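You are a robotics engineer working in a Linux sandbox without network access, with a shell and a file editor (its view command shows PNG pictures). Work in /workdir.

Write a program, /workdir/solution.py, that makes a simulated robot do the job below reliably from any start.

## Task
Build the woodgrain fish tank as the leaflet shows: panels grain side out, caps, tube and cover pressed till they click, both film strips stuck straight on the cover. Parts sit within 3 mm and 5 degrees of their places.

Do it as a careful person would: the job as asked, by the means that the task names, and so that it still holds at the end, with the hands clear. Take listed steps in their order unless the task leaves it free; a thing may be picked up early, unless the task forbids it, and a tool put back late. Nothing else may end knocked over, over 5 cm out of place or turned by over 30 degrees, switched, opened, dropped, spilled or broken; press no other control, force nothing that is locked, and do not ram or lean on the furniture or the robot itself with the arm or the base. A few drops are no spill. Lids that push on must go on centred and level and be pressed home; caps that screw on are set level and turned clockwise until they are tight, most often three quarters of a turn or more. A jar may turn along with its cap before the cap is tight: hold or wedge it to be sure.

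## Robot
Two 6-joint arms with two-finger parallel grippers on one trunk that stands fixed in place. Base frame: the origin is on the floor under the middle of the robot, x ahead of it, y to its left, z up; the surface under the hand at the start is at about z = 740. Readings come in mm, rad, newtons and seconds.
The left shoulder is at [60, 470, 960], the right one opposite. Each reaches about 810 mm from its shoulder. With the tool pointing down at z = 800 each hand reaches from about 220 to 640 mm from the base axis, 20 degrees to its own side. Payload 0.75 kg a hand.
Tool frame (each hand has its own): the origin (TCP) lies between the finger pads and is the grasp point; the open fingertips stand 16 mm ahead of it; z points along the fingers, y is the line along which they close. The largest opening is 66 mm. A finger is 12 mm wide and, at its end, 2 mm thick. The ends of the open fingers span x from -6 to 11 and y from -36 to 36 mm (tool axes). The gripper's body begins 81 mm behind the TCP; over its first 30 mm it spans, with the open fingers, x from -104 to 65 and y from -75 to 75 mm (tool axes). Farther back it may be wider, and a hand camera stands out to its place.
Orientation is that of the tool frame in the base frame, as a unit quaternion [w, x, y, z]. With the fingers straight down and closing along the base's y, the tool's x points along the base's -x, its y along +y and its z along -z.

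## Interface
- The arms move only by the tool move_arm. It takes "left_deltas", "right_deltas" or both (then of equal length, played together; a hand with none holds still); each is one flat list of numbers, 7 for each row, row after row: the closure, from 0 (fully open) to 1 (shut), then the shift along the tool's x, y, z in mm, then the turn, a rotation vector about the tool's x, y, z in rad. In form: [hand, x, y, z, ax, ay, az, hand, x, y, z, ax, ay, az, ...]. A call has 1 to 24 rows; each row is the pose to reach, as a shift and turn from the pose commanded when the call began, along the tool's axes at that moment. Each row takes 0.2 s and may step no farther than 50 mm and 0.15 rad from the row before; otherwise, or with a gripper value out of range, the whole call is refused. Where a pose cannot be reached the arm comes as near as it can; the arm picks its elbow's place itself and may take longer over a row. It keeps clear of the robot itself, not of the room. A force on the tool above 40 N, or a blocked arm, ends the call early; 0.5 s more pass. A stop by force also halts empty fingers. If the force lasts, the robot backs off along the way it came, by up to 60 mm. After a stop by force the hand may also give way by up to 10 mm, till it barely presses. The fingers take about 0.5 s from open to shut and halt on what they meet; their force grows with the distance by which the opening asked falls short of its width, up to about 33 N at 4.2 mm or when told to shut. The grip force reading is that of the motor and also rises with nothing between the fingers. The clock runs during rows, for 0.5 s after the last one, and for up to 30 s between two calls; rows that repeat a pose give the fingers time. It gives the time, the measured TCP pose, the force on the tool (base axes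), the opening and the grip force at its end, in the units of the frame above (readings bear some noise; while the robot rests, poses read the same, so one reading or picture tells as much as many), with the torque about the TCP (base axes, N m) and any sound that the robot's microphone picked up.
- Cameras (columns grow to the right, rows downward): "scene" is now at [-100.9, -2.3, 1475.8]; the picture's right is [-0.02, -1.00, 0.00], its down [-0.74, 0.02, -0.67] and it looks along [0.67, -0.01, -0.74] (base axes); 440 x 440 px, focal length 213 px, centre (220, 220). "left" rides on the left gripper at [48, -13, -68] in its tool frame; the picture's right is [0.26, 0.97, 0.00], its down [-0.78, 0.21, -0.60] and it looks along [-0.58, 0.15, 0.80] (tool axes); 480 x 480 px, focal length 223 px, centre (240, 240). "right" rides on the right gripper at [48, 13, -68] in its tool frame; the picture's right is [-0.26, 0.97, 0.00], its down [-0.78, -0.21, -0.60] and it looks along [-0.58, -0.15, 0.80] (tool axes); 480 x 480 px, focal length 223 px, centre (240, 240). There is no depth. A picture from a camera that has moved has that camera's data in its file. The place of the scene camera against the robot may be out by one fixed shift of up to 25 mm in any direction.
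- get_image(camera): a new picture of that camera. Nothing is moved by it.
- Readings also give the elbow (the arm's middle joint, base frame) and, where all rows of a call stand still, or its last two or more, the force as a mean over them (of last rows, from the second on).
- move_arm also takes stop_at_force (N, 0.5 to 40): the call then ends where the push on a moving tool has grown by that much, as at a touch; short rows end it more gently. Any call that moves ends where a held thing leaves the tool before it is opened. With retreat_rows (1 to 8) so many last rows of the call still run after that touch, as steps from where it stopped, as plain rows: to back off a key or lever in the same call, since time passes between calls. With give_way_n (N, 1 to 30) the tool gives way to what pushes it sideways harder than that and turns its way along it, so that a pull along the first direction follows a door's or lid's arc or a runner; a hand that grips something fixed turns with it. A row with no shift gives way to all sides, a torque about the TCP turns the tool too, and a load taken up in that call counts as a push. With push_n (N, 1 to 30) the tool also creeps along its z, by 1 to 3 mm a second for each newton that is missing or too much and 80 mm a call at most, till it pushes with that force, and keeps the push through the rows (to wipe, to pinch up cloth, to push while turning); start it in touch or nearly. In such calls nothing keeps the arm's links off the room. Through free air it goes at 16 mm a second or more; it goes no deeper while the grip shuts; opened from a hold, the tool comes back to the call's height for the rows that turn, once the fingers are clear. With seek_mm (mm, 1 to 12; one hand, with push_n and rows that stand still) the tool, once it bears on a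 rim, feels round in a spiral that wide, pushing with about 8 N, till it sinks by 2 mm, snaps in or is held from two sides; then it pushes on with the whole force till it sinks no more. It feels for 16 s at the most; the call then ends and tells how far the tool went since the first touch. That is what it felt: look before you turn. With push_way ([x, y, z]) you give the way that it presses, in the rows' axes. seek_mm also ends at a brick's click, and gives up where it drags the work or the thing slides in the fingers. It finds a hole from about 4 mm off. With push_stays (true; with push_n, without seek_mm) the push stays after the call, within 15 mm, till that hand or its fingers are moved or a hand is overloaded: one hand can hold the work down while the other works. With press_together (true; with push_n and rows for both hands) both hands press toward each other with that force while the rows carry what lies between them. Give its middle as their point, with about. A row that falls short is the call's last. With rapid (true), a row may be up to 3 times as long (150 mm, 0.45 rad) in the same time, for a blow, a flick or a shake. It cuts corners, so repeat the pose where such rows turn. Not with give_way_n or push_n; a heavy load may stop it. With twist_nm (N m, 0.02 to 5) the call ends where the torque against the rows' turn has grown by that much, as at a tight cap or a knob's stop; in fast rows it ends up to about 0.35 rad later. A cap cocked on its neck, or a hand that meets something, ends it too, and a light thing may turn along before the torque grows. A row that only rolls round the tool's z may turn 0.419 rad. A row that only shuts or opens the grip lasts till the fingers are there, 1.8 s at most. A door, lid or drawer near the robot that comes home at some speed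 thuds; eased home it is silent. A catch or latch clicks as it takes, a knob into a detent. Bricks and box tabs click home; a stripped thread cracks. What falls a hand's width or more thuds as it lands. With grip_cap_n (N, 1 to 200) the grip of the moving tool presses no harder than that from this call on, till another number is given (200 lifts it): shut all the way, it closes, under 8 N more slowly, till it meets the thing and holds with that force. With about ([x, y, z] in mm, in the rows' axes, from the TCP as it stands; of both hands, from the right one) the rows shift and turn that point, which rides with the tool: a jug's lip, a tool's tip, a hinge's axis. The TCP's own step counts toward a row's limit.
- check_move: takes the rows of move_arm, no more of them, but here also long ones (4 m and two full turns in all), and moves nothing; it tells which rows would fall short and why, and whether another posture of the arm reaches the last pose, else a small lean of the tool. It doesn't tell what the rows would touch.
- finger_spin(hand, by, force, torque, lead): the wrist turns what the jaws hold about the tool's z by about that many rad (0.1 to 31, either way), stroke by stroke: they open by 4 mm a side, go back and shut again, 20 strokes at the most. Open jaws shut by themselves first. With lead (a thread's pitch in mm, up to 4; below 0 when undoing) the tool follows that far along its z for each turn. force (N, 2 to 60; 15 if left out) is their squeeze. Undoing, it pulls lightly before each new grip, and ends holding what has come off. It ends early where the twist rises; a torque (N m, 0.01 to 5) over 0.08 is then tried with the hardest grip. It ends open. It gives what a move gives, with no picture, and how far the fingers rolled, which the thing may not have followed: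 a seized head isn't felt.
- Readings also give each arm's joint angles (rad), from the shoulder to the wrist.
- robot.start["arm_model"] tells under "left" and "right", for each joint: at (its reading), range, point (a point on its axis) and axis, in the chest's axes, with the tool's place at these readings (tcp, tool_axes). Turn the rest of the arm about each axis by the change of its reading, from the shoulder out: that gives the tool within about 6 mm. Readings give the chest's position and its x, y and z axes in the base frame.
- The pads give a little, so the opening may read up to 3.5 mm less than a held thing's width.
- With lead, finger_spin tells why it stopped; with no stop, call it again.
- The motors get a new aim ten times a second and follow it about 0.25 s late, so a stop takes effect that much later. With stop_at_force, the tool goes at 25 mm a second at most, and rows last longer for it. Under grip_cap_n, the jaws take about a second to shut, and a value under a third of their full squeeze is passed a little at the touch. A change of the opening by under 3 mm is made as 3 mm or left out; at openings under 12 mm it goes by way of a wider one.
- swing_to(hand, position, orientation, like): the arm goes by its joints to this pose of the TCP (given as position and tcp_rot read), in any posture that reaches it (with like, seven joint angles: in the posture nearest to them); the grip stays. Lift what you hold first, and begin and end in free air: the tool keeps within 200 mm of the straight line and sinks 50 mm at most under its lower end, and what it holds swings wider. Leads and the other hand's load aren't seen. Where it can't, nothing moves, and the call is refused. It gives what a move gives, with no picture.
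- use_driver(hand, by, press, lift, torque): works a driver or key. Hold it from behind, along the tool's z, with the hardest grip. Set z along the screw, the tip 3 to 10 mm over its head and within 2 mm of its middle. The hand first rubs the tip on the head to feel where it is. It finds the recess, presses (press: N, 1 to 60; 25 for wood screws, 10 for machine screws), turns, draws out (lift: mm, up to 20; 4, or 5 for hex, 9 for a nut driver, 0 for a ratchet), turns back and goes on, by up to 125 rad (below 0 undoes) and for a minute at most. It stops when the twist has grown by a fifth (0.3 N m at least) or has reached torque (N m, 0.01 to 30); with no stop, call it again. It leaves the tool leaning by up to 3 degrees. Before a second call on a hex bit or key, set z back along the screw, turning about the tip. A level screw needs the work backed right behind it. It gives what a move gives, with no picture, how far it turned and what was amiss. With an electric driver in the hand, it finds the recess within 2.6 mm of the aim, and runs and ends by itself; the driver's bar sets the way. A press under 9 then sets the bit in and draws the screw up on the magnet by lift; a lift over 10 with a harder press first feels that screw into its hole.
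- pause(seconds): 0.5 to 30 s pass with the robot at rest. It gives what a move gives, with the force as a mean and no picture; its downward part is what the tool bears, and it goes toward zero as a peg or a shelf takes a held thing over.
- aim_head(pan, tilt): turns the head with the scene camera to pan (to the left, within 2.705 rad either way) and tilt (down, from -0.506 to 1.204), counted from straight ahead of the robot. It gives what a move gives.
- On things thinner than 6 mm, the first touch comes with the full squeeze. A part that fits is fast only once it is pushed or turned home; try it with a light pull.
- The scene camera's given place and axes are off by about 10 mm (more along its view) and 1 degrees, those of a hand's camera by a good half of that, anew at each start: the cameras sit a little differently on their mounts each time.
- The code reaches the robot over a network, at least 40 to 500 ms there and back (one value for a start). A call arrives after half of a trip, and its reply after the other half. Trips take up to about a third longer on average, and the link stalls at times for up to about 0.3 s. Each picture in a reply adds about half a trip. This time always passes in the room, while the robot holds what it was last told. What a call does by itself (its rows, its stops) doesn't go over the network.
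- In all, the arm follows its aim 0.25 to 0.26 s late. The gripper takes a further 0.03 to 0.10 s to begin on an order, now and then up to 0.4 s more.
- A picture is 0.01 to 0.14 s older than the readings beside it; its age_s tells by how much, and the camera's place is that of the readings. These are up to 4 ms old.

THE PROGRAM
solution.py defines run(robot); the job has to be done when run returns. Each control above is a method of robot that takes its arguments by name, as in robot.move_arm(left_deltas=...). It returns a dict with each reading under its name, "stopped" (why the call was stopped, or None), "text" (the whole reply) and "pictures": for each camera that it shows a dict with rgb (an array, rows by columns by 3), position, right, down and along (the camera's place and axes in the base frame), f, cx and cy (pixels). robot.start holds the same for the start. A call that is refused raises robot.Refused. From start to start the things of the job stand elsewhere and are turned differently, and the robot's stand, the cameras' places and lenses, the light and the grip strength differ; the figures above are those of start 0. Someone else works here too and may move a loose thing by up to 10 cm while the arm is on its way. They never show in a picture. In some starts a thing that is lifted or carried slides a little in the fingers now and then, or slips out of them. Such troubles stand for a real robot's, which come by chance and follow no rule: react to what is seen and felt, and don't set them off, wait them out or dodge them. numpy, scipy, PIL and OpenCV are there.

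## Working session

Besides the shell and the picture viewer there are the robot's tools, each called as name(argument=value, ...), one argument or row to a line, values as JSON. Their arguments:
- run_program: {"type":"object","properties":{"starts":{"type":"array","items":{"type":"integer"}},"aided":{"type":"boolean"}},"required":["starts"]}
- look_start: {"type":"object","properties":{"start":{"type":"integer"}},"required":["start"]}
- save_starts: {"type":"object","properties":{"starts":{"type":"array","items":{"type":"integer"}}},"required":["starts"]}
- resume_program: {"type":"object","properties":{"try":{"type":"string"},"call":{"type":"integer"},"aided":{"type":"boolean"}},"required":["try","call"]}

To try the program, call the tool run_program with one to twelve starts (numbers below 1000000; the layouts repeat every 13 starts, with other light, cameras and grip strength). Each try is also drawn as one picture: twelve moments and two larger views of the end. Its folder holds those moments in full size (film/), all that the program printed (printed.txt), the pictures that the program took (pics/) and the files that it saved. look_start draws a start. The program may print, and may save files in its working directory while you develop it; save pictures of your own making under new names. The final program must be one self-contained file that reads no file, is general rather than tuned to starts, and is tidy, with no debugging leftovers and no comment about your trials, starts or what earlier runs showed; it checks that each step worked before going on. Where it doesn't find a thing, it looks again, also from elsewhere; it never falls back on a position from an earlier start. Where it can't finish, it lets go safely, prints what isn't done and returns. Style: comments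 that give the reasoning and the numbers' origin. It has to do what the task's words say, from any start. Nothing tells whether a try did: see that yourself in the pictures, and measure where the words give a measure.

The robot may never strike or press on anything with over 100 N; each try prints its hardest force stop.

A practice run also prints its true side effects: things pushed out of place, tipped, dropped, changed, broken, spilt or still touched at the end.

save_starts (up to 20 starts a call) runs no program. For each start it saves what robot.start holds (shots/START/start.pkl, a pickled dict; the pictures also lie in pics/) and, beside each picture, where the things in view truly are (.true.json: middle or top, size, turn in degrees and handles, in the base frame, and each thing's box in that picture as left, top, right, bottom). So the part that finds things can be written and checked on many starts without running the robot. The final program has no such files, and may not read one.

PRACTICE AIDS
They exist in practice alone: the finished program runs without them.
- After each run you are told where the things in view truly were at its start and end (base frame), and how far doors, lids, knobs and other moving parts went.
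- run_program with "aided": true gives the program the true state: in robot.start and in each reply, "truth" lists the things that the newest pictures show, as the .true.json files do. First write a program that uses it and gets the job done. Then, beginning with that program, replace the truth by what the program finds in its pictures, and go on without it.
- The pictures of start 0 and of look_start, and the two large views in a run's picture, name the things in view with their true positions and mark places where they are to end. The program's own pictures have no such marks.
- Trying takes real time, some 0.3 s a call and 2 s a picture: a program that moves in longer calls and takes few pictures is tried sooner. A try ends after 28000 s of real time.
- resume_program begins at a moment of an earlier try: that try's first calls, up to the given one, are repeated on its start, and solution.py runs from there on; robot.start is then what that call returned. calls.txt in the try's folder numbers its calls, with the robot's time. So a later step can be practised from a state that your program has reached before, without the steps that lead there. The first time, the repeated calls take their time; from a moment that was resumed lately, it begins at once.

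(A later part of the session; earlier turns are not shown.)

```bash
cd /workdir && sed -E 's/ +/ /g' runs/040_start138/dbg.txt | sed -n '/DROP tank/,$p' | grep -av "best_st\|no hand" | head -22 | cut -c1-190; echo; sed -E 's/ +/ /g' runs/040_start142/dbg.txt | sed -n '/DROP tube/,$p' | grep -av "look\|push\|best_st" | cut -c1-150 | head -64
```

```text
[352] DROP tank [511.8 38.5 883. ]
[352] TROUBLE stopped on the way
[356] search
[357] look s 0.91/236 film strip 0.36/11
[360] look l 0.87/614 cover 0.68/37 short panel 0.61/61
[362] look l 0.87/834 cap 0.40/10
[365] look r 0.96/814
[367] look r 0.92/665 long panel 0.48/25
[368] find tank True [ 14. -13. 28. -0. 20. 2.] 34s
[368] plan_route tank left 0.5 at [-58. 9. 104.] dir [ 0. -0.7 -0.7] to [512. 37. 759.] 
[368] pick tank left
[370] look l 0.95/787 plinth 0.63/27
[373] clasp True width 2.9 off [-1.1 0. 0.3 0. -0. 0. ] 2s
[375] look l 0.57/414 plinth(LOST) 0.10/42 tank* 0.96/99 long panel(LOST) 0.10/21 long panel(LOST) 0.00/34 short panel(LOST) 0.00/44 short panel(LOST) 0.00/0 film strip 0.33/15 cap(LOST) 0.0
[375] search
[376] >> stopped in row 4 (left hand): the arm was blocked; the commanded pose is now the measured one | 
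[376] TROUBLE stopped on the way
[376] search
[377] >> stopped in row 5 (left hand): the arm was blocked; the commanded pose is now the measured one | 
[377] TROUBLE stopped on the way
[377] search
[380] look s 0.91/212 tank* 0.00/0 film strip 0.24/17

[444] DROP tube [543.5 -87.6 936.5]
[444] TROUBLE stopped on the way
[447] search
[459] find tube True [ 67. -262. 8. -3. 8. 53.] 3s
[459] plan_route tube right 3.8 at [-3. -0. 12.] dir [ 0.2 0.5 -0.8] to [560. -11. 894.] 
[459] pick tube right
[464] clasp True width 14.3 off [-0.4 0. 0.9 0. -0. 0. ] 
[466] plan_route tube right 1.7 at [-3. -1. 12.] dir [ 0.2 0.5 -0.8] to [560. -11. 894.] 
[466] insert right
[477] height 13.3 at [-0.2 2.2 11.2 1.7 0.2 -0. ] +-2.3 
[486] height 14.3 at [-0.7 0.7 9. 4.5 0.2 0.2] +-2.6 
[489] TROUBLE the tube has turned in the fingers
[490] plan_route tube 
[490] plan_route tube 4s
[490] shift_plinth [ 31.5 -15.5 0.4] 
[490] plan_route tube 
[490] plan_route tube 4s
[490] plan_route tube 4s
[490] put_aside right
[490] plan_route tube right 0.3 at [-3. 1. 12.] dir [ 0.2 0.3 -0.9] to [ 374. -158. 759.] 
[490] set_down right
[500] plan_route tube right 1.1 at [ -3. -16. 12.] dir [ 0.2 0.6 -0.8] to [559. -11. 894.] 
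[500] pick tube right
[507] clasp True width 14.3 off [0.2 0. 0.1 0. 0.1 0. ] 
[509] plan_route tube right 0.6 at [ -5. -16. 14.] dir [ 0.2 0.6 -0.8] to [559. -11. 894.] 
[509] insert right
[519] height 17.8 at [-1.4 1. 12.4 4.6 0.1 1.2] +-2.2 
[525] height 18.0 at [-0. 1.6 12.3 4.7 0.1 0.9] +-2.4 
[531] height 17.5 at [-0.1 0.4 11.7 4.9 -0.2 1. ] +-2.6 
[531] TROUBLE the tube won't go home
[532] plan_route tube 
[532] plan_route tube 3s
[532] shift_plinth [ 31.5 -14.9 0.3] 
[532] plan_route tube 
[532] plan_route tube 3s
[532] plan_route tube 3s
[532] put_aside right
[532] plan_route tube right 0.5 at [ -4. -14. 13.] dir [ 0.2 0.3 -0.9] to [ 374. -158. 759.] 
[532] set_down right
[542] plan_route tube right 1.8 at [ -3. -31. 12.] dir [ 0.2 0.6 -0.8] to [559. -11. 894.] 
[542] pick tube right
[548] clasp True width 14.3 off [-0.1 0. 0.7 -0. 0. 0. ] 
[550] plan_route tube right 2.4 at [ -3. -32. 12.] dir [ 0.2 0.6 -0.8] to [559. -11. 894.] 
[550] insert right
[560] height 15.8 at [ 0.6 0.9 11.6 3.5 -0.2 0.8] +-2.2 
[569] height 4.4 at [ 0.5 -0.5 3.9 0.3 -0.5 -0.2] +-2.9 
[573] SEATED [ 0.5 0. 1.7 -1. 0. 0.1]
[573] press_home tube
[594] >> stopped in row 3 (right hand): the held thing left the tool; the commanded pose is now the measured one | 
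[596] TROUBLE the tube won't click
[598] plan_route tube right 1.1 at [-2. -9. 6.] dir [ 0.2 0.6 -0.8] to [558. -15. 894.] 
[598] pick tube right
[606] clasp True width 14.3 off [-0.8 0. -0.2 -0. -0.1 0. ] 
[608] plan_route tube right 0.5 at [-1. -8. 7.] dir [ 0.2 0.6 -0.8] to [558. -14. 894.] 
[608] insert right
[618] height 14.2 at [-0.1 2.2 12. 1.8 0.1 0.3] +-2.1 
[627] height 12.0 at [-1.1 0.3 7.7 3.6 0.4 -0.2] +-2.5 
[634] height 18.5 at [-1.3 2.5 14.6 3.2 -0.2 0.5] +-2.6 
[637] TROUBLE the tube has turned in the fingers
[638] plan_route tube 
[638] plan_route tube 
[638] shift_plinth [ 30.2 -16.7 0.1] 
[638] plan_route tube 
[638] plan_route tube 
```

```bash
cd /workdir && grep -a "look" runs/040_start142/dbg.txt | sed -n '/^\[46[6-9]/,/^\[53[0-9]/p' | cut -c1-110 | head -24; sed -n 13,22p dev/ov.py | cut -c1-200; python dev/ov.py 040_start142 3 440 477:tube:70 486:tube:70 519:tube:70 477:tube:70- 486:tube:70- 519:tube:70-
```

```text
[466]   look r 0.94/336 tube* 0.83/109
[469]   look r 0.92/116 tube* 0.85/54
[471]   look l 0.94/402 finger* 0.67/21 tube* 0.67/24
[473]   look r 0.95/112 tube* 0.93/56
[474]   look l 0.92/410 tube* 0.63/27
[477]   look l 0.91/371 finger* 0.65/17 tube* 1.00/15
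[486]   look l 0.92/367 finger* 0.50/16 tube* 1.00/14
[488]   look r 0.96/164 tube* 0.95/57
[489]   look l 0.97/368 tube* 1.00/12
[493]   look r 0.78/361 finger* 0.54/28 tube* 0.50/117
[500]   look r 0.99/387
[503]   look r 0.95/378
[509]   look r 0.85/285 tube* 0.59/59
[512]   look r 0.75/209 finger* 0.56/9 tube* 0.42/31
[514]   look l 0.96/268 tube* 0.60/5
[516]   look r 0.93/110 finger* 0.70/23 tube* 0.95/20
[517]   look l 0.96/264 tube* 0.75/12
[519]   look l 0.98/247 tube* 1.00/11
[521]   look r 0.81/116 finger* 0.68/22 tube* 0.85/39
[522]   look l 0.97/263 tube* 0.83/12
[525]   look l 0.97/251 tube* 0.85/13
[527]   look r 0.91/115 finger* 0.65/23 tube* 1.00/43
[528]   look l 0.95/274 tube* 0.36/14
[531]   look l 0.98/245 tube* 1.00/12
    v=View(p,head if k=='scene' else getattr(rig,k).camera); setstate(b,e['after'] if 'after' in e else next(l['after'] for l in D['log'][int(i)::-1] if 'after' in l))
    B=[f for a_ in rig.arms for f in a_.fingers]+b.bodies(); crop=None; w=v.size
    if z:
        w=2*int(z[-1])
        if len(z)==3: u=[int(z[0]),int(z[1])]
        else:
            X=getattr(rig,z[0]).tool.pose[:3,3] if z[0] in SIDE else [apply(q.pose,q.middle) for q in b.parts if (q.hand if z[0]=='held' else z[0] in q.name)][0]
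            u=v.pixels(apply(inv(v.camera.pose),X)); u=u if k=='scene' else v.size-1-u
        crop=(*u,w)
    ims.append(overlay(b,v,p['rgb'],[] if plain else B,size/w,crop,flip=k!='scene',text=f'{i} {k[0]}')[:size,:size])
```

```bash
cd /workdir && ls && wc -l src/*.py && cat dev/mk.sh && ls bak | tail -5
```

```text
bak
dev
exp
pics
runs
shots
solution.py
src
start0
t.py
t2.py
tr.py
v
   150 src/10_geom.py
    72 src/20_shapes.py
   138 src/25_parts.py
   375 src/30_vision.py
   228 src/40_arm.py
   175 src/45_bench.py
   230 src/50_find.py
   233 src/55_plan.py
   179 src/60_skills.py
   166 src/65_handle.py
   316 src/70_build.py
   261 src/75_film.py
    43 src/80_job.py
  2566 total
#!/bin/bash
# mk.sh [experiment file]: development build; mk.sh final: the finished program
cd /workdir
if [ "$1" = final ]; then cat src/*.py > solution.py; else cat src/*.py dev/log.py "$@" > solution.py; echo 'run=spied(run)' >> solution.py; fi
python3 -c "compile(open('solution.py').read(),'solution.py','exec')" && wc -l solution.py
12.tgz
13.tgz
14.tgz
15.tgz
final_039.py
```

```bash
cd /workdir && cat src/50_find.py
```

```text
# ----------------------------------------------------------------------------
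# Finding things anew, by colour. This gives a pose to a few millimetres, near
# enough for the edges to take over.
# ----------------------------------------------------------------------------

CAST, GLARE = 0.4, 0.06  # how far a hue may be shifted by a camera's colour cast, and by the light's angle


def likeness(tones, colour, slack=0.0):
    """From 0 to 1. Shade and glare change a surface's brightness by a factor of about 1.6."""
    miss = tones - TONES[colour]
    return np.exp(-0.5 * ((miss[..., 0] / 0.5) ** 2 + (miss[..., 1:] ** 2).sum(-1) / (SPREADS[colour] + slack) ** 2))


def find_board(bench, view):
    """The board is the green rectangle of its size on the table (z = 740 by the task)."""
    cell, height = 5.0, 740 - TABLE
    x, y = np.meshgrid(np.arange(100, 900, cell), np.arange(-750, 750, cell), indexing="ij")
    size = np.rint(2 * BOARD / cell).astype(int)

    def within(values, more):
        return ndimage.uniform_filter(values, size + more) * np.prod(size + more)

    options = []
    for yaw in np.arange(-15, 16, 1.5) * DEG:
        frame = shift(500, 0, height) @ turn(2, yaw) @ shift(-500)
        tones = tone(view.colours(view.pixels(apply(inv(view.camera.pose) @ frame, np.stack([x, y, 0 * x], -1)))))
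        green = likeness(tones, COLOUR["board"], CAST) - likeness(tones, COLOUR["table"], CAST)
        # The rim counts most: the middle is covered with things, and the table shows all round.
        score = 2 * within(green, 0) - 0.8 * within(green, -12) - within(green, 10)
        best = np.unravel_index(score.argmax(), score.shape)
        options.append((score[best], frame @ shift(x[best], y[best])))
    bench.board.put(None, max(options, key=lambda option: option[0])[1], [30, 30, 4, 0.2, 0.2, 2])


class Sight:
    """A view kept for later, pinned to the board, with what the known things should show in it."""

    STEP = 2

    def __init__(self, bench, view):
        self.view = copy.copy(view)
        self.view.camera = next(bench.viewpoints)
        self.view.camera.put(view.camera, np.eye(4), np.zeros(6))
        self.view.camera.hand_to(bench.board)
        self.view.hands = [(piece, inv(view.camera.pose) @ body.pose)
                           for body in bench.solids() if body.hand for piece in body.pieces]
        self.grid = np.stack(np.meshgrid(*[np.arange(0.0, view.size, self.STEP)] * 2), -1)
        self.predict(bench)
        tones = tone(view.colours(self.grid))
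        plain = np.isfinite(self.depth) & np.isin(self.colour, [COLOUR["board"], COLOUR["table"]])
        self.tones = tones - np.median((tones - TONES[self.colour])[plain], 0)

    def predict(self, bench):
        self.depth, self.colour = np.full(self.grid.shape[:2], np.inf), np.zeros(self.grid.shape[:2], int)
        self.draw(self.view.hands)
        for body in bench.solids():
            if not body.hand:
                self.add(body)

    def add(self, body):
        self.draw([(piece, inv(self.view.camera.pose) @ body.pose) for piece in body.pieces])

    def draw(self, placed):
        depth, colour = (a.reshape(self.depth.shape) for a in cast(self.view, placed, self.grid.reshape(-1, 2)))
        self.depth, self.colour = np.minimum(depth, self.depth), np.where(depth < self.depth, colour, self.colour)

    def votes(self, colours):
        """Per pixel: 1 for one of these colours that no known thing accounts for, -0.5 for any other."""
        match = np.max([likeness(self.tones, colour, GLARE) for colour in colours], 0)
        known = np.maximum(likeness(self.tones, self.colour, GLARE), likeness(self.tones, COLOUR["table"], GLARE))
        return np.where(match > 0.08, match > 2 * known, -0.5)

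    def gather(self, votes, points, radius):
        """The votes for points (in the board's frame) on a thing of that radius. Hidden points
        get none, and a thing that would be under 24 pixels across gets fewer."""
        points = apply(inv(self.view.camera.local), points)
        pixels, depth = self.view.pixels(points), np.maximum(points[..., 2], 1)
        u, v = np.moveaxis(np.clip(np.rint(pixels / self.STEP), 0, len(votes) - 1).astype(int), -1, 0)
        weight = np.minimum(radius * self.view.f / depth / 12, 1) ** 3
        return votes[v, u] * weight * (self.view.inside(pixels) & (self.depth[v, u] > depth - 6))


def settle(part, pose):
    """A large thing that reaches over the board's edge tips till it lies as low as it can."""
    if part.small:
        return pose
    x, y, z = apply(pose, part.skin).T
    levers = np.stack([np.ones_like(x), y - pose[1, 3], pose[0, 3] - x], 1)
    rise, about_x, about_y = linprog([1, 0, 0], -levers, z - ground(x, y), bounds=[span(-TABLE), span(0.15), span(0.15)]).x
    return shift(*pose[:3, 3]) @ twist([0, 0, rise, about_x, about_y, 0]) @ shift(*-pose[:3, 3]) @ pose


class Poll:
    """The votes of all sights on where a part's surface is."""

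    def __init__(self, part, sights):
        shown = {body: [piece for piece in body.pieces if not piece.glass] for body in part.group}
        colours = {colour for pieces in shown.values() for piece in pieces for colour in piece.colours.flat} - {COLOUR["unknown"]}
        self.part, self.votes = part, {sight: sight.votes(colours) for sight in sights}
        self.points = np.vstack([apply(inv(part.pose) @ body.pose, skin(pieces, max(part.radius / 12, 3)))
                                 for body, pieces in shown.items()])
        if part.small:  # its outline is blurred into what lies round it, so only its core counts
            self.points = part.middle + 0.65 * (self.points - part.middle)

    def at(self, places):
        return sum(sight.gather(votes, places, self.part.radius) for sight, votes in self.votes.items())


def likely_poses(poll, last=None):
    """The poses at rest in which the part's surface gathers most votes: for each of the best few places,
    a list of the ways in which it may lie there. It seldom gets over 10 cm from where it last was."""
    part, points = poll.part, poll.points
    cell = float(np.clip(part.radius / 30, 3, 10))
    x, y = np.meshgrid(np.arange(-190, 430, cell), np.arange(-600, 520, cell), indexing="ij")
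    floor = part.world.floor(x, y) if part.small else ground(x, y)

    @functools.lru_cache(None)
    def layer(level):
        return poll.at(np.stack([x, y, floor + level * cell], -1)).astype(np.float32)

    rim = int(1.5 * part.radius / cell) + 2
    totals = np.zeros((len(part.rests), *np.add(x.shape, 2 * rim)), np.float32)
    for rest, total in zip(part.rests, totals):
        for i, j, level in np.rint(apply(rest, points) / cell).astype(int):
            total[rim - i:rim - i + x.shape[0], rim - j:rim - j + x.shape[1]] += layer(level)
    totals = totals[:, rim:-rim, rim:-rim] / len(points)
    best = totals.max(0) - (0 if last is None else np.maximum(np.hypot(x - last[0], y - last[1]) / 100 - 1, 0) / 2)
    for _ in range(4):
        near = np.hypot(x - x.flat[best.argmax()], y - y.flat[best.argmax()]) < 10 + part.radius / 2
        places, scores = np.stack([x[near], y[near], floor[near]], 1), totals[:, near]
        poses = []
        for k in np.argsort(-scores.max(1)):
            pose = shift(*places[scores[k].argmax()]) @ part.rests[k]
            if scores[k].max() > scores.max() - 0.6 and all(np.trace(pose[:3, :3].T @ other[:3, :3]) < 2.6 for other in poses):
                poses.append(pose)
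        yield [settle(part, pose) for pose in poses[:9]]
        best[near] = -np.inf


def tumbled_poses(poll, pose):
    """The likeliest poses near this one for a long part that has fallen on or against something. For each
    way in which it may have rolled, a cloud of guesses is drawn ever tighter round those with most votes."""
    part, options = poll.part, []
    place = shift(*apply(pose, part.middle)) @ turn(2, np.arctan2(-pose[0, 1], pose[1, 1]))
    for end, roll in itertools.product((0, 180), range(0, 360, 15)):
        rolled = turn(2, end * DEG) @ turn(1, roll * DEG) @ shift(*-part.middle)
        points, best = apply(rolled, poll.points[::2]), np.array([[0, 0, 8, 0, 0, 0]] * 10)
        for reach in np.geomspace(15, 1.5, 6):
            jitter = part.world.random.normal(size=(150, 6)) * reach * [1, 1, 0.7, 0.5 * DEG, 0, 0.5 * DEG]
            guesses = np.vstack([best, np.tile(best, (15, 1)) + jitter])
            scores = poll.at(np.array([apply(place @ twist(guess), points) for guess in guesses])).mean(1)
            best = guesses[np.argsort(-scores)[:10]]
        options.append((scores.max(), place @ twist(best.mean(0)) @ rolled))
    return [pose for _, pose in sorted(options, key=lambda option: -option[0])[:12]]


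def fallen_pose(part):
    """Where the part would be if it had dropped straight down from where it last was, as back into its holder."""
    room, pose = Room(standing(part.world, part)), part.pose
    fall = next((z for z in range(0, 400, 2) if not room.admits(shift(z=-z) @ pose, part.skin, -1.5)), 2) - 2
    return inv(part.world.board.pose) @ shift(z=-fall) @ pose


def tally(supports):
    """The share of found edge points among several supports, and their number."""
    shares, counts = np.array([(0, 0), *supports], float).T
    return shares @ counts / max(counts.sum(), 1), counts.sum()


def try_poses(part, poses, sights):
    """Fits the part's edges from each pose. If the sights bear the best one out, gives the
    evidence for it, the share of its edges that they show, and the filter's state with it."""
    bench, group, results = part.world, part.group, []
    saved = bench.save()
    part.mark(True)
    sigmas = [3, 3, 0.7, 0.5, 0.5, 20] if part.small else [5, 5, 3, 2.5, 2.5, 4]
    for pose in poses:
        bench.restore(saved)
        part.put(bench.board, pose, sigmas, inv(pose) @ shift(*apply(pose, part.middle)))
        views = sorted((sight.view for sight in sights), key=lambda view: -len(bench.marks(view, group).owner))
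        for view in views[:4]:
            bench.fit(view, group)
        # Only edges that fit to half a pixel tell similar poses apart; in doubt, a thing rather stands than lies.
        (close, _), (share, count) = (tally(support for view in views[:4] for support in bench.support(view, group, within).values())
                                      for within in (0.55, 1.2))
        results.append((close + 0.05 * pose[2, 2], share, count, bench.save(), views[4:]))
    close, share, count, fitted, unused = max(results, key=lambda result: result[0])
    bench.restore(fitted)
    # The leaflet's foot and its pictures can pass for a part, but nothing lies under it.
    leaflet = Room([(piece, shift(z=-20) @ bench.leaflet.pose) for piece in bench.leaflet.pieces])
    result = None
    if share > 0.72 and count > 12 and leaflet.admits(part.pose, part.skin, -5):
        for view in unused:
            bench.fit(view, group)
        result = (close - 0.5) * np.sqrt(count), share, bench.save()
    bench.restore(saved)
    part.mark(False)
    return result


def candidates(poll):
    """Lists of poses to try: under where the part last was, wherever its colour shows, and tumbled about there."""
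    part = poll.part
    known = not np.allclose(part.local, np.eye(4))
    firsts = [fallen_pose(part)] if known and not part.small else []
    yield from ([pose] for pose in firsts)
    for poses in likely_poses(poll, apply(inv(part.world.board.pose) @ part.pose, part.middle) if known else None):
        firsts.append(poses[0])
        yield poses
    yield from (tumbled_poses(poll, pose) for pose in firsts[:3] if known and not part.small)


def find(part, sights):
    """Takes the pose with most evidence, or the first that leaves no doubt."""
    bench, poll, results = part.world, Poll(part, sights), []
    if part is bench.leaflet:
        # It only has to be kept clear of; its colour places it well enough for that.
        part.put(bench.board, next(likely_poses(poll))[0], np.zeros(6))
        results.append((1, 1, bench.save()))
    else:
        for result in filter(None, (try_poses(part, poses, sights) for poses in candidates(poll))):
            results.append(result)
            if result[1] > 0.9:
                break
    part.mark(bool(results))
    if results:
        bench.restore(max(results, key=lambda result: result[0])[2])
        for sight, body in itertools.product(sights, part.group):
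            sight.add(body)
```

```bash
cd /workdir && cat src/60_skills.py src/65_handle.py src/80_job.py
```

```text
# ----------------------------------------------------------------------------
# Looking and getting about
# ----------------------------------------------------------------------------

# Postures of the left hand from which its camera overlooks its half of the table, high above
# all things: x, y, z, then heading, tilt and roll in degrees. The right hand mirrors them.
# They differ in every joint, so the same pictures calibrate the arm.
LOOKOUTS = ((480, 250, 990, -100, -10, 10), (420, 120, 980, -60, 10, 20), (300, 120, 970, -20, 0, -30),
            (300, 330, 1000, -10, 0, 0), (540, 190, 1000, -10, 10, -10), (500, 380, 1000, 0, 0, -25))


class Scout:
    """Keeps the bench's model true to what the cameras show."""

    def __init__(self, robot):
        self.robot, self.bench = robot, Bench()
        self.rig = Rig(robot, self.bench)
        scene = robot.start["pictures"]["scene"]
        pose = shift(*scene["position"])
        pose[:3, :3] = Rotation.from_matrix(np.transpose([scene["right"], scene["down"], scene["along"]])).as_matrix()
        self.head = Node(self.bench, "scene", None, pose)
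        self.head.doubt([15, 15, 20, 1, 1, 1])
        self.lenses = {arm: View(robot.start["pictures"][arm.side], arm.camera) for arm in self.rig.arms}

    def picture(self, camera):
        return View(self.robot.get_image(camera=camera.name)["pictures"][camera.name], camera)

    def room(self, arm):
        return Room(standing(self.bench) + carried(self.bench, self.rig.other(arm)))

    def travel(self, arm, angles):
        require(np.isfinite(arm.strain(angles)), "out of reach")
        if np.abs(angles - arm.tool.angles).max() < 0.03:
            return
        path = clear_path(arm, angles, self.room(arm), 22) or clear_path(arm, angles, self.room(arm), 10)
        require(path, "no clear way")
        require(self.rig.follow({arm: path}, 150 if arm.held else 210), "stopped on the way")
        if arm.held:
            arm.held.unsettle(1)

    def travel_to_look(self, arm, angles, opening=OPEN):
        """Where there is room, the hand then opens wide, as its fingers would hide half of the picture."""
        if self.room(arm).admits_arm(arm, angles, OPEN, 3):
            opening = OPEN
        self.rig.grip({arm: min(arm.opening, opening)})
        self.travel(arm, angles)
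        self.rig.grip({arm: opening})

    def stand_aside(self, arm):
        """Takes an arm out of the other's way."""
        self.travel(arm, np.r_[0.1, PARK[1:3], arm.tool.angles[3:] if arm.held else PARK[3:]])
        if arm.adrift:
            self.rig.swing(arm, arm.aim)

    def make_way_for(self, arm):
        other = self.rig.other(arm)
        try:
            self.stand_aside(other)
        except Trouble:
            self.stand_aside(arm)
            self.stand_aside(other)

    def look(self, camera):
        """Updates the filter from a new picture. A part that isn't where it was expected is
        sought nearby, and failing that counts as lost."""
        bench, view = self.bench, self.picture(camera)
        bodies = [finger for arm in self.rig.arms for finger in arm.fingers] + bench.bodies()
        saved = bench.save()
        supports = bench.fit(view, bodies)
        seen = {part: tally(supports[body] for body in part.group) for part in bench.parts if part.found and not part.seated}
        strays = [part for part, (share, count) in seen.items() if share < 0.5 and count * (1 - share) > 7 + part.radius / 6]
        if strays:
            bench.restore(saved)
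            supports = bench.fit(view, [body for body in bodies if not any(map(body.rides_on, strays))])
        for part in strays:
            share, count = seen[part]
            # Poor light may explain half of the edges missing; whether a hand still has it, the fingers tell.
            part.mark(self.seek_nearby(part, view, count) or share > 0.33 or bool(part.hand))
        view.supports = bench.support(view, bodies) if strays else supports
        return view

    def seek_nearby(self, part, view, expected):
        """Tells whether the view shows the part a little way off, and if so puts it there."""
        bench, saved = self.bench, self.bench.save()
        fingers = [finger for arm in self.rig.arms if arm.held is part for finger in arm.fingers]
        for mm in (4,) if part.hand else (2, 12):
            part.unsettle(mm)
            if part.hand:
                part.hand.loosen(1)
            elif not part.stands:
                part.doubt([0, 0, 0, 0, 5, 0])  # a panel may have flopped over in its slot
            supports = bench.fit(view, part.group + fingers)
            share, count = tally(supports[body] for body in part.group)
            if share > 0.7 and count > expected / 2:
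                part.unsettle(mm / 2)  # one picture may mislead
                return True
            bench.restore(saved)
        return False

    def inspect(self, part, arm):
        """Finds a part anew in close views from three sides; one view can't tell how a cap lies."""
        focus, ways, sights = apply(part.pose, part.middle), [], []

        def way(angles):
            return unit(apply(arm.pose_at(angles), arm.camera.local[:3, 3]) - focus)

        open_view = Room(standing(self.bench, part))
        options = [q for q in itertools.islice(viewpoints(arm, self.room(arm), focus, 170 + part.radius), 30)
                   if open_view.admits(shift(*focus), np.outer(np.arange(15, 130, 5), way(q)), 4)]
        require(options, "no place to look from")
        for _ in range(3):
            angles = min(options, key=lambda q: max((way(q) @ other for other in ways), default=-way(q)[2]))
            ways.append(way(angles))
            self.travel_to_look(arm, angles)
            part.mark(False)
            sights.append(Sight(self.bench, self.look(arm.camera)))
        find(part, sights)
        part.inspected = True

    def lookout(self, arm, index):
        x, y, z, heading, tilt, roll = LOOKOUTS[index] * np.array([1, SIDE[arm.side]] * 3)
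        return inverse(arm.side, shift(x, y, z) @ turn(2, heading * DEG) @ turn(1, np.pi - tilt * DEG) @ turn(2, roll * DEG))

    def get_bearings(self):
        """Finds the board, and each hand camera's place against it, from scratch."""
        bench = self.bench
        for arm in self.rig.arms:
            self.rig.swing(arm, PARK)
        view = self.picture(self.head)
        find_board(bench, view)
        require(bench.fit(view, bench.bodies())[bench.board][0] > 0.5, "the board isn't in sight")
        sights = [Sight(bench, view)]
        for part in (bench.leaflet, bench.plinth):
            find(part, sights)
        for arm in self.rig.arms:
            for index in range(len(LOOKOUTS)):
                self.travel(arm, self.lookout(arm, index))
                view, saved = self.picture(arm.camera), bench.save()
                bench.fit(view, arm.fingers)
                shares = [share for share, count in bench.fit(view, bench.bodies()).values() if count > 15]
                if len(shares) > 2 and np.mean(shares) > 0.78:
                    break
                bench.restore(saved)
            else:
                raise Trouble(f"the {arm.side} camera's pictures don't match the scene")
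            sights.append(Sight(bench, view))
        self.search(sights, 4)
        return True

    def search(self, sights=(), at_least=1):
        """Looks from one lookout after another till all parts are found."""
        bench, arms = self.bench, [arm for arm in self.rig.arms if not arm.held]
        order = range(1 if sights else 0, len(LOOKOUTS))
        if not sights:
            for arm in self.rig.arms:
                self.stand_aside(arm)
            sights = [Sight(bench, self.look(self.head))]
        for batch in (order[:at_least + 1], order[at_least + 1:]):
            for arm in arms if batch else ():
                for index in batch:
                    self.travel_to_look(arm, self.lookout(arm, index))
                    sights.append(Sight(bench, self.look(arm.camera)))
                self.stand_aside(arm)
            for sight in sights:
                sight.predict(bench)
            for part in bench.parts:
                if not part.found and not part.seated:
                    find(part, sights)
            if all(part.found for part in bench.parts):
                break
        for part in bench.parts:
            part.sought = True

    def take_stock(self, *needed):
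        """Searches for what is needed and lost. Anything else that is lost may lie in the way, and is searched for once."""
        if any(not part.found and (part in needed or not part.sought) for part in self.bench.parts):
            self.search()


# ----------------------------------------------------------------------------
# Taking, passing and setting down
# ----------------------------------------------------------------------------

class Handler(Scout):
    def reach(self, arm, pose, speed=70.0, within=1.5, tries=3):
        """A straight move through free air, repeated while the readings show it to be off."""
        for _ in range(tries):
            require(self.rig.follow({arm: arm.line(pose)}, speed), "stopped on the way")
            if np.linalg.norm(untwist(inv(pose) @ arm.tool.pose) * [1, 1, 1, 80, 80, 80]) < within:
                break

    def clasp(self, arm, part, grasp):
        """Shuts the fingers. They centre the part and turn its faces to theirs."""
        self.rig.grip({arm: 0.0})
        if not arm.feels(grasp):
            self.rig.grip({arm: grasp.opening})
            return False
        off = untwist(shift(*-TIP) @ inv(arm.tool.pose) @ part.pose @ grasp.pose @ shift(*TIP))
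        local = shift(*TIP) @ twist(off * [1, 0, 1, 0, 1, 0]) @ shift(*-TIP) @ inv(grasp.pose)
        part.put(arm.tool, local, [1.5, 0.5, 1.5, 1, 2, 1], inv(local) @ shift(*TIP))
        arm.held, arm.grasp, part.balked = part, grasp, 0
        return True

    def approach(self, part, arm, grasp):
        """Brings the open hand over the part, looks closely, and goes down round it."""
        def way():
            require(part.found, f"the {part.name} has been moved")
            if part.hand:
                return [-part.rise * (part.pose @ grasp.pose)[:3, 2]]
            shifts = way_out(arm, part, part.pose, grasp, Room(standing(self.bench, part), 0.3))
            require(shifts, f"no room round the {part.name}")
            return shifts

        if not part.hand:
            self.make_way_for(arm)
        part.tire_of(grasp)
        for _ in range(2):
            hover = shift(*way()[-1]) @ part.pose @ grasp.pose
            self.travel_to_look(arm, arm.solve(hover), grasp.opening)
            share, _ = self.look(arm.camera).supports[part]
            if part.small and grasp.width and share < 0.8 and not part.inspected:
                self.inspect(part, arm)
                raise Trouble(f"the {part.name} needed a closer look")
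            shifts = way()
            if np.linalg.norm(hover[:3, 3] - shifts[-1] - (part.pose @ grasp.pose)[:3, 3]) < 6:
                break
        self.rig.grip({arm: grasp.opening})
        for step in shifts[-2::-1]:
            self.reach(arm, shift(*step) @ part.pose @ grasp.pose)
        self.reach(arm, part.pose @ grasp.pose)
        return shifts

    def withdraw(self, arm, shifts):
        start = arm.tool.pose
        for step in shifts:
            # Fingers that come off a dome which had spread them stop as if they had dropped it.
            if not self.rig.follow({arm: arm.line(shift(*step) @ start)}, 70):
                require(not arm.held, "stopped on the way")
                self.reach(arm, shift(*step) @ start, tries=1)

    def pick(self, part, arm, grasp):
        shifts = self.approach(part, arm, grasp)
        if part is self.bench.cover:  # its front is only 8 mm high, so the fingertips go right down on the board
            self.rig.follow({arm: arm.line(shift(z=-3) @ part.pose @ grasp.pose)}, 15, free=False)
        gripped, part.inspected = self.clasp(arm, part, grasp), False
        for other in self.bench.panels:
            if part in self.bench.panels and other.parent is self.bench.rack:
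                other.doubt([2.5, 0.5, 0, 0, 1.5, 0.5])  # shutting on one panel, the fingers may shove the whole rack
        self.withdraw(arm, shifts)
        require(gripped, f"missed the {part.name}")
        self.look(arm.camera)

    def let_go(self, arm, parent, local, sigmas):
        """Opens the hand, which leaves the part at about that pose on the parent, and takes it away upward."""
        part, arm.held = arm.held, None
        self.rig.grip({arm: arm.grasp.opening})
        part.put(parent, local, sigmas, inv(local) @ shift(*local[:3, 3]))
        self.withdraw(arm, [45 * EZ])

    def set_down(self, arm, goal, fall=0):
        part, board = arm.held, self.bench.board
        self.make_way_for(arm)
        self.travel(arm, arm.solve(shift(z=part.rise) @ goal @ inv(part.local)))
        self.look(arm.camera)
        self.reach(arm, shift(z=6) @ goal @ inv(part.local))
        self.rig.follow({arm: arm.line(shift(z=-1.5) @ goal @ inv(part.local))}, 20, free=False)
        self.let_go(arm, board, inv(board.pose) @ shift(z=-fall) @ goal, [3, 3, 0.5, 0.3, 0.3, 3])
        self.look(arm.camera)

    def put_aside(self, arm):
        """Sets a part down wherever there is room. If it has slid up the fingers, so that
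        their tips stick out under it, it is let go that much higher."""
        spots = [pose for spot in free_spots(arm.held, Room(standing(self.bench))) for pose in spot]
        for fall in (0, 4, 8, 16) if spots else ():
            route = plan_route(arm.held, shift(z=fall) @ spots, [arm], False)
            if route:
                return self.set_down(arm, route[0].goal, fall)
        raise Trouble(f"no place to set down the {arm.held.name}")

    def hand_over(self, first, second):
        giver, taker, part = first.arm, second.arm, first.arm.held
        self.make_way_for(giver)
        self.travel(giver, giver.solve(first.goal @ inv(part.local)))
        self.approach(part, taker, second.grasp)
        if self.clasp(taker, part, second.grasp):
            giver.held = None
            self.rig.grip({giver: giver.grasp.opening})
            part.unsettle(2)
        empty = giver if taker.held else taker
        self.withdraw(empty, [-part.rise * empty.tool.pose[:3, 2]])
        require(taker.held, f"the other hand missed the {part.name}")
        self.stand_aside(giver)

    def give_up_grip(self, arm):
        """Frees a hand so that it can take its part anew. One that doesn't stand goes to the other hand."""
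        route = not arm.held.stands and plan_route(arm.held, sum(meeting_spots(), []), self.rig.arms, True)
        return self.hand_over(*route) if route else self.put_aside(arm)

    def slide(self, part, leg):
        """Drags a thing that is too heavy to lift by a corner."""
        arm, board = leg.arm, self.bench.board
        shifts = self.approach(part, arm, leg.grasp)
        if not self.clasp(arm, part, leg.grasp):
            self.withdraw(arm, shifts)
            raise Trouble(f"missed the {part.name}")
        start, level = arm.tool.pose, board.pose @ flattened(inv(board.pose) @ part.pose)
        goal = shift(z=1) @ leg.goal @ inv(level) @ start
        # The drag bends the soft arm by about 2 mm.
        self.rig.follow({arm: arm.line(shift(*2 * unit((goal - start)[:2, 3])) @ goal)}, 40, free=False)
        self.let_go(arm, board, flattened(inv(board.pose) @ arm.tool.pose @ inv(start) @ level), [8, 8, 0.3, 0.1, 0.1, 5])
        self.travel_to_look(arm, self.lookout(arm, 1))
        self.look(arm.camera)

    def recover(self):
        """After a trouble: notes what has slipped out, and lifts the hands into free air."""
        for arm in self.rig.arms:
            if arm.held and not arm.feels(arm.grasp):
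                part, arm.held = arm.held, None
                part.hand_to(self.bench.board)
                part.mark(False)
                self.rig.grip({arm: arm.grasp.opening})
            room, lifted = Room(standing(self.bench)), shift(z=55) @ arm.tool.pose
            free = room.admits_arm(arm, arm.tool.angles, arm.width, 25) and (not arm.held or room.admits(arm.held.pose, arm.held.skin, 10))
            if not free and np.isfinite(arm.strain(arm.solve(lifted))):
                self.rig.follow({arm: arm.line(lifted)}, 50, free=False)
        for arm in self.rig.arms:
            if not arm.held:
                with contextlib.suppress(Trouble):
                    self.stand_aside(arm)

    def watch(self, arm, part, host, goal):
        """Brings the other hand's camera to where it best sees the part go to its goal."""
        other, focus = self.rig.other(arm), apply(part.pose, part.middle) - 15 * EZ
        limbs = Room(arm.pieces(arm.tool.angles, OPEN) + arm.pieces(arm.solve(goal @ inv(part.local)), OPEN))
        # To keep clear of itself, the robot bends a hand's way aside when the other is within about 45 mm.
        for gap in (50, 25):
            clear = (q for q in viewpoints(other, self.room(other), focus, 300) if limbs.admits_arm(other, q, OPEN, gap))
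            options = list(itertools.islice(clear, 30))
            if len(options) > 8:
                break
        require(options, "no place to look from")
        self.travel_to_look(other, best_viewpoint(other, options, part, host, self.lenses[other]))
        return other.camera


# ----------------------------------------------------------------------------
# The job
# ----------------------------------------------------------------------------

class Worker(Finisher):
    def prepare(self):
        """Puts the plinth where the hands can do all that is left. If there is no such place, each step finds its own."""
        self.take_stock(*self.bench.parts)
        require(self.bench.plinth.found, "the plinth isn't in sight")
        station = self.best_station(self.efforts_ahead)
        if station is not None:
            self.shift_plinth(station)
        return True

    def retire(self, arm):
        """Sets down what the hand still holds, and takes it out of the way."""
        if arm.held:
            self.put_aside(arm)
        self.stand_aside(arm)
        return True


def run(robot):
    worker = Worker(robot)
    todo = [("finding the kit", worker.get_bearings), ("the plinth", worker.prepare)]
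    for name, parts, seat in steps(worker.bench):
        if worker.bench.tank in parts:  # once that is in, only the round caps are left to drag the plinth by
            todo.append(("making room for the film", worker.prepare))
        todo.append((name, worker.advance, parts, seat))
    todo += [(f"{doing} the film strip on the {name}", step, place) for name, place in FILM_PLACES.items()
             for doing, step in (("laying", worker.lay_film), ("pressing", worker.press_film))]
    try:
        while todo:
            worker.persist(*todo[0][1:])
            del todo[0]
        print("The fish tank is built.")
    except Trouble as trouble:
        print(f"Gave up: {trouble}. Not done: {', '.join(name for name, *_ in todo)}.")
    for arm in worker.rig.arms:
        try:
            worker.persist(worker.retire, arm)
        except Trouble as trouble:
            print(f"The {arm.side} hand isn't put away: {trouble}.")
```

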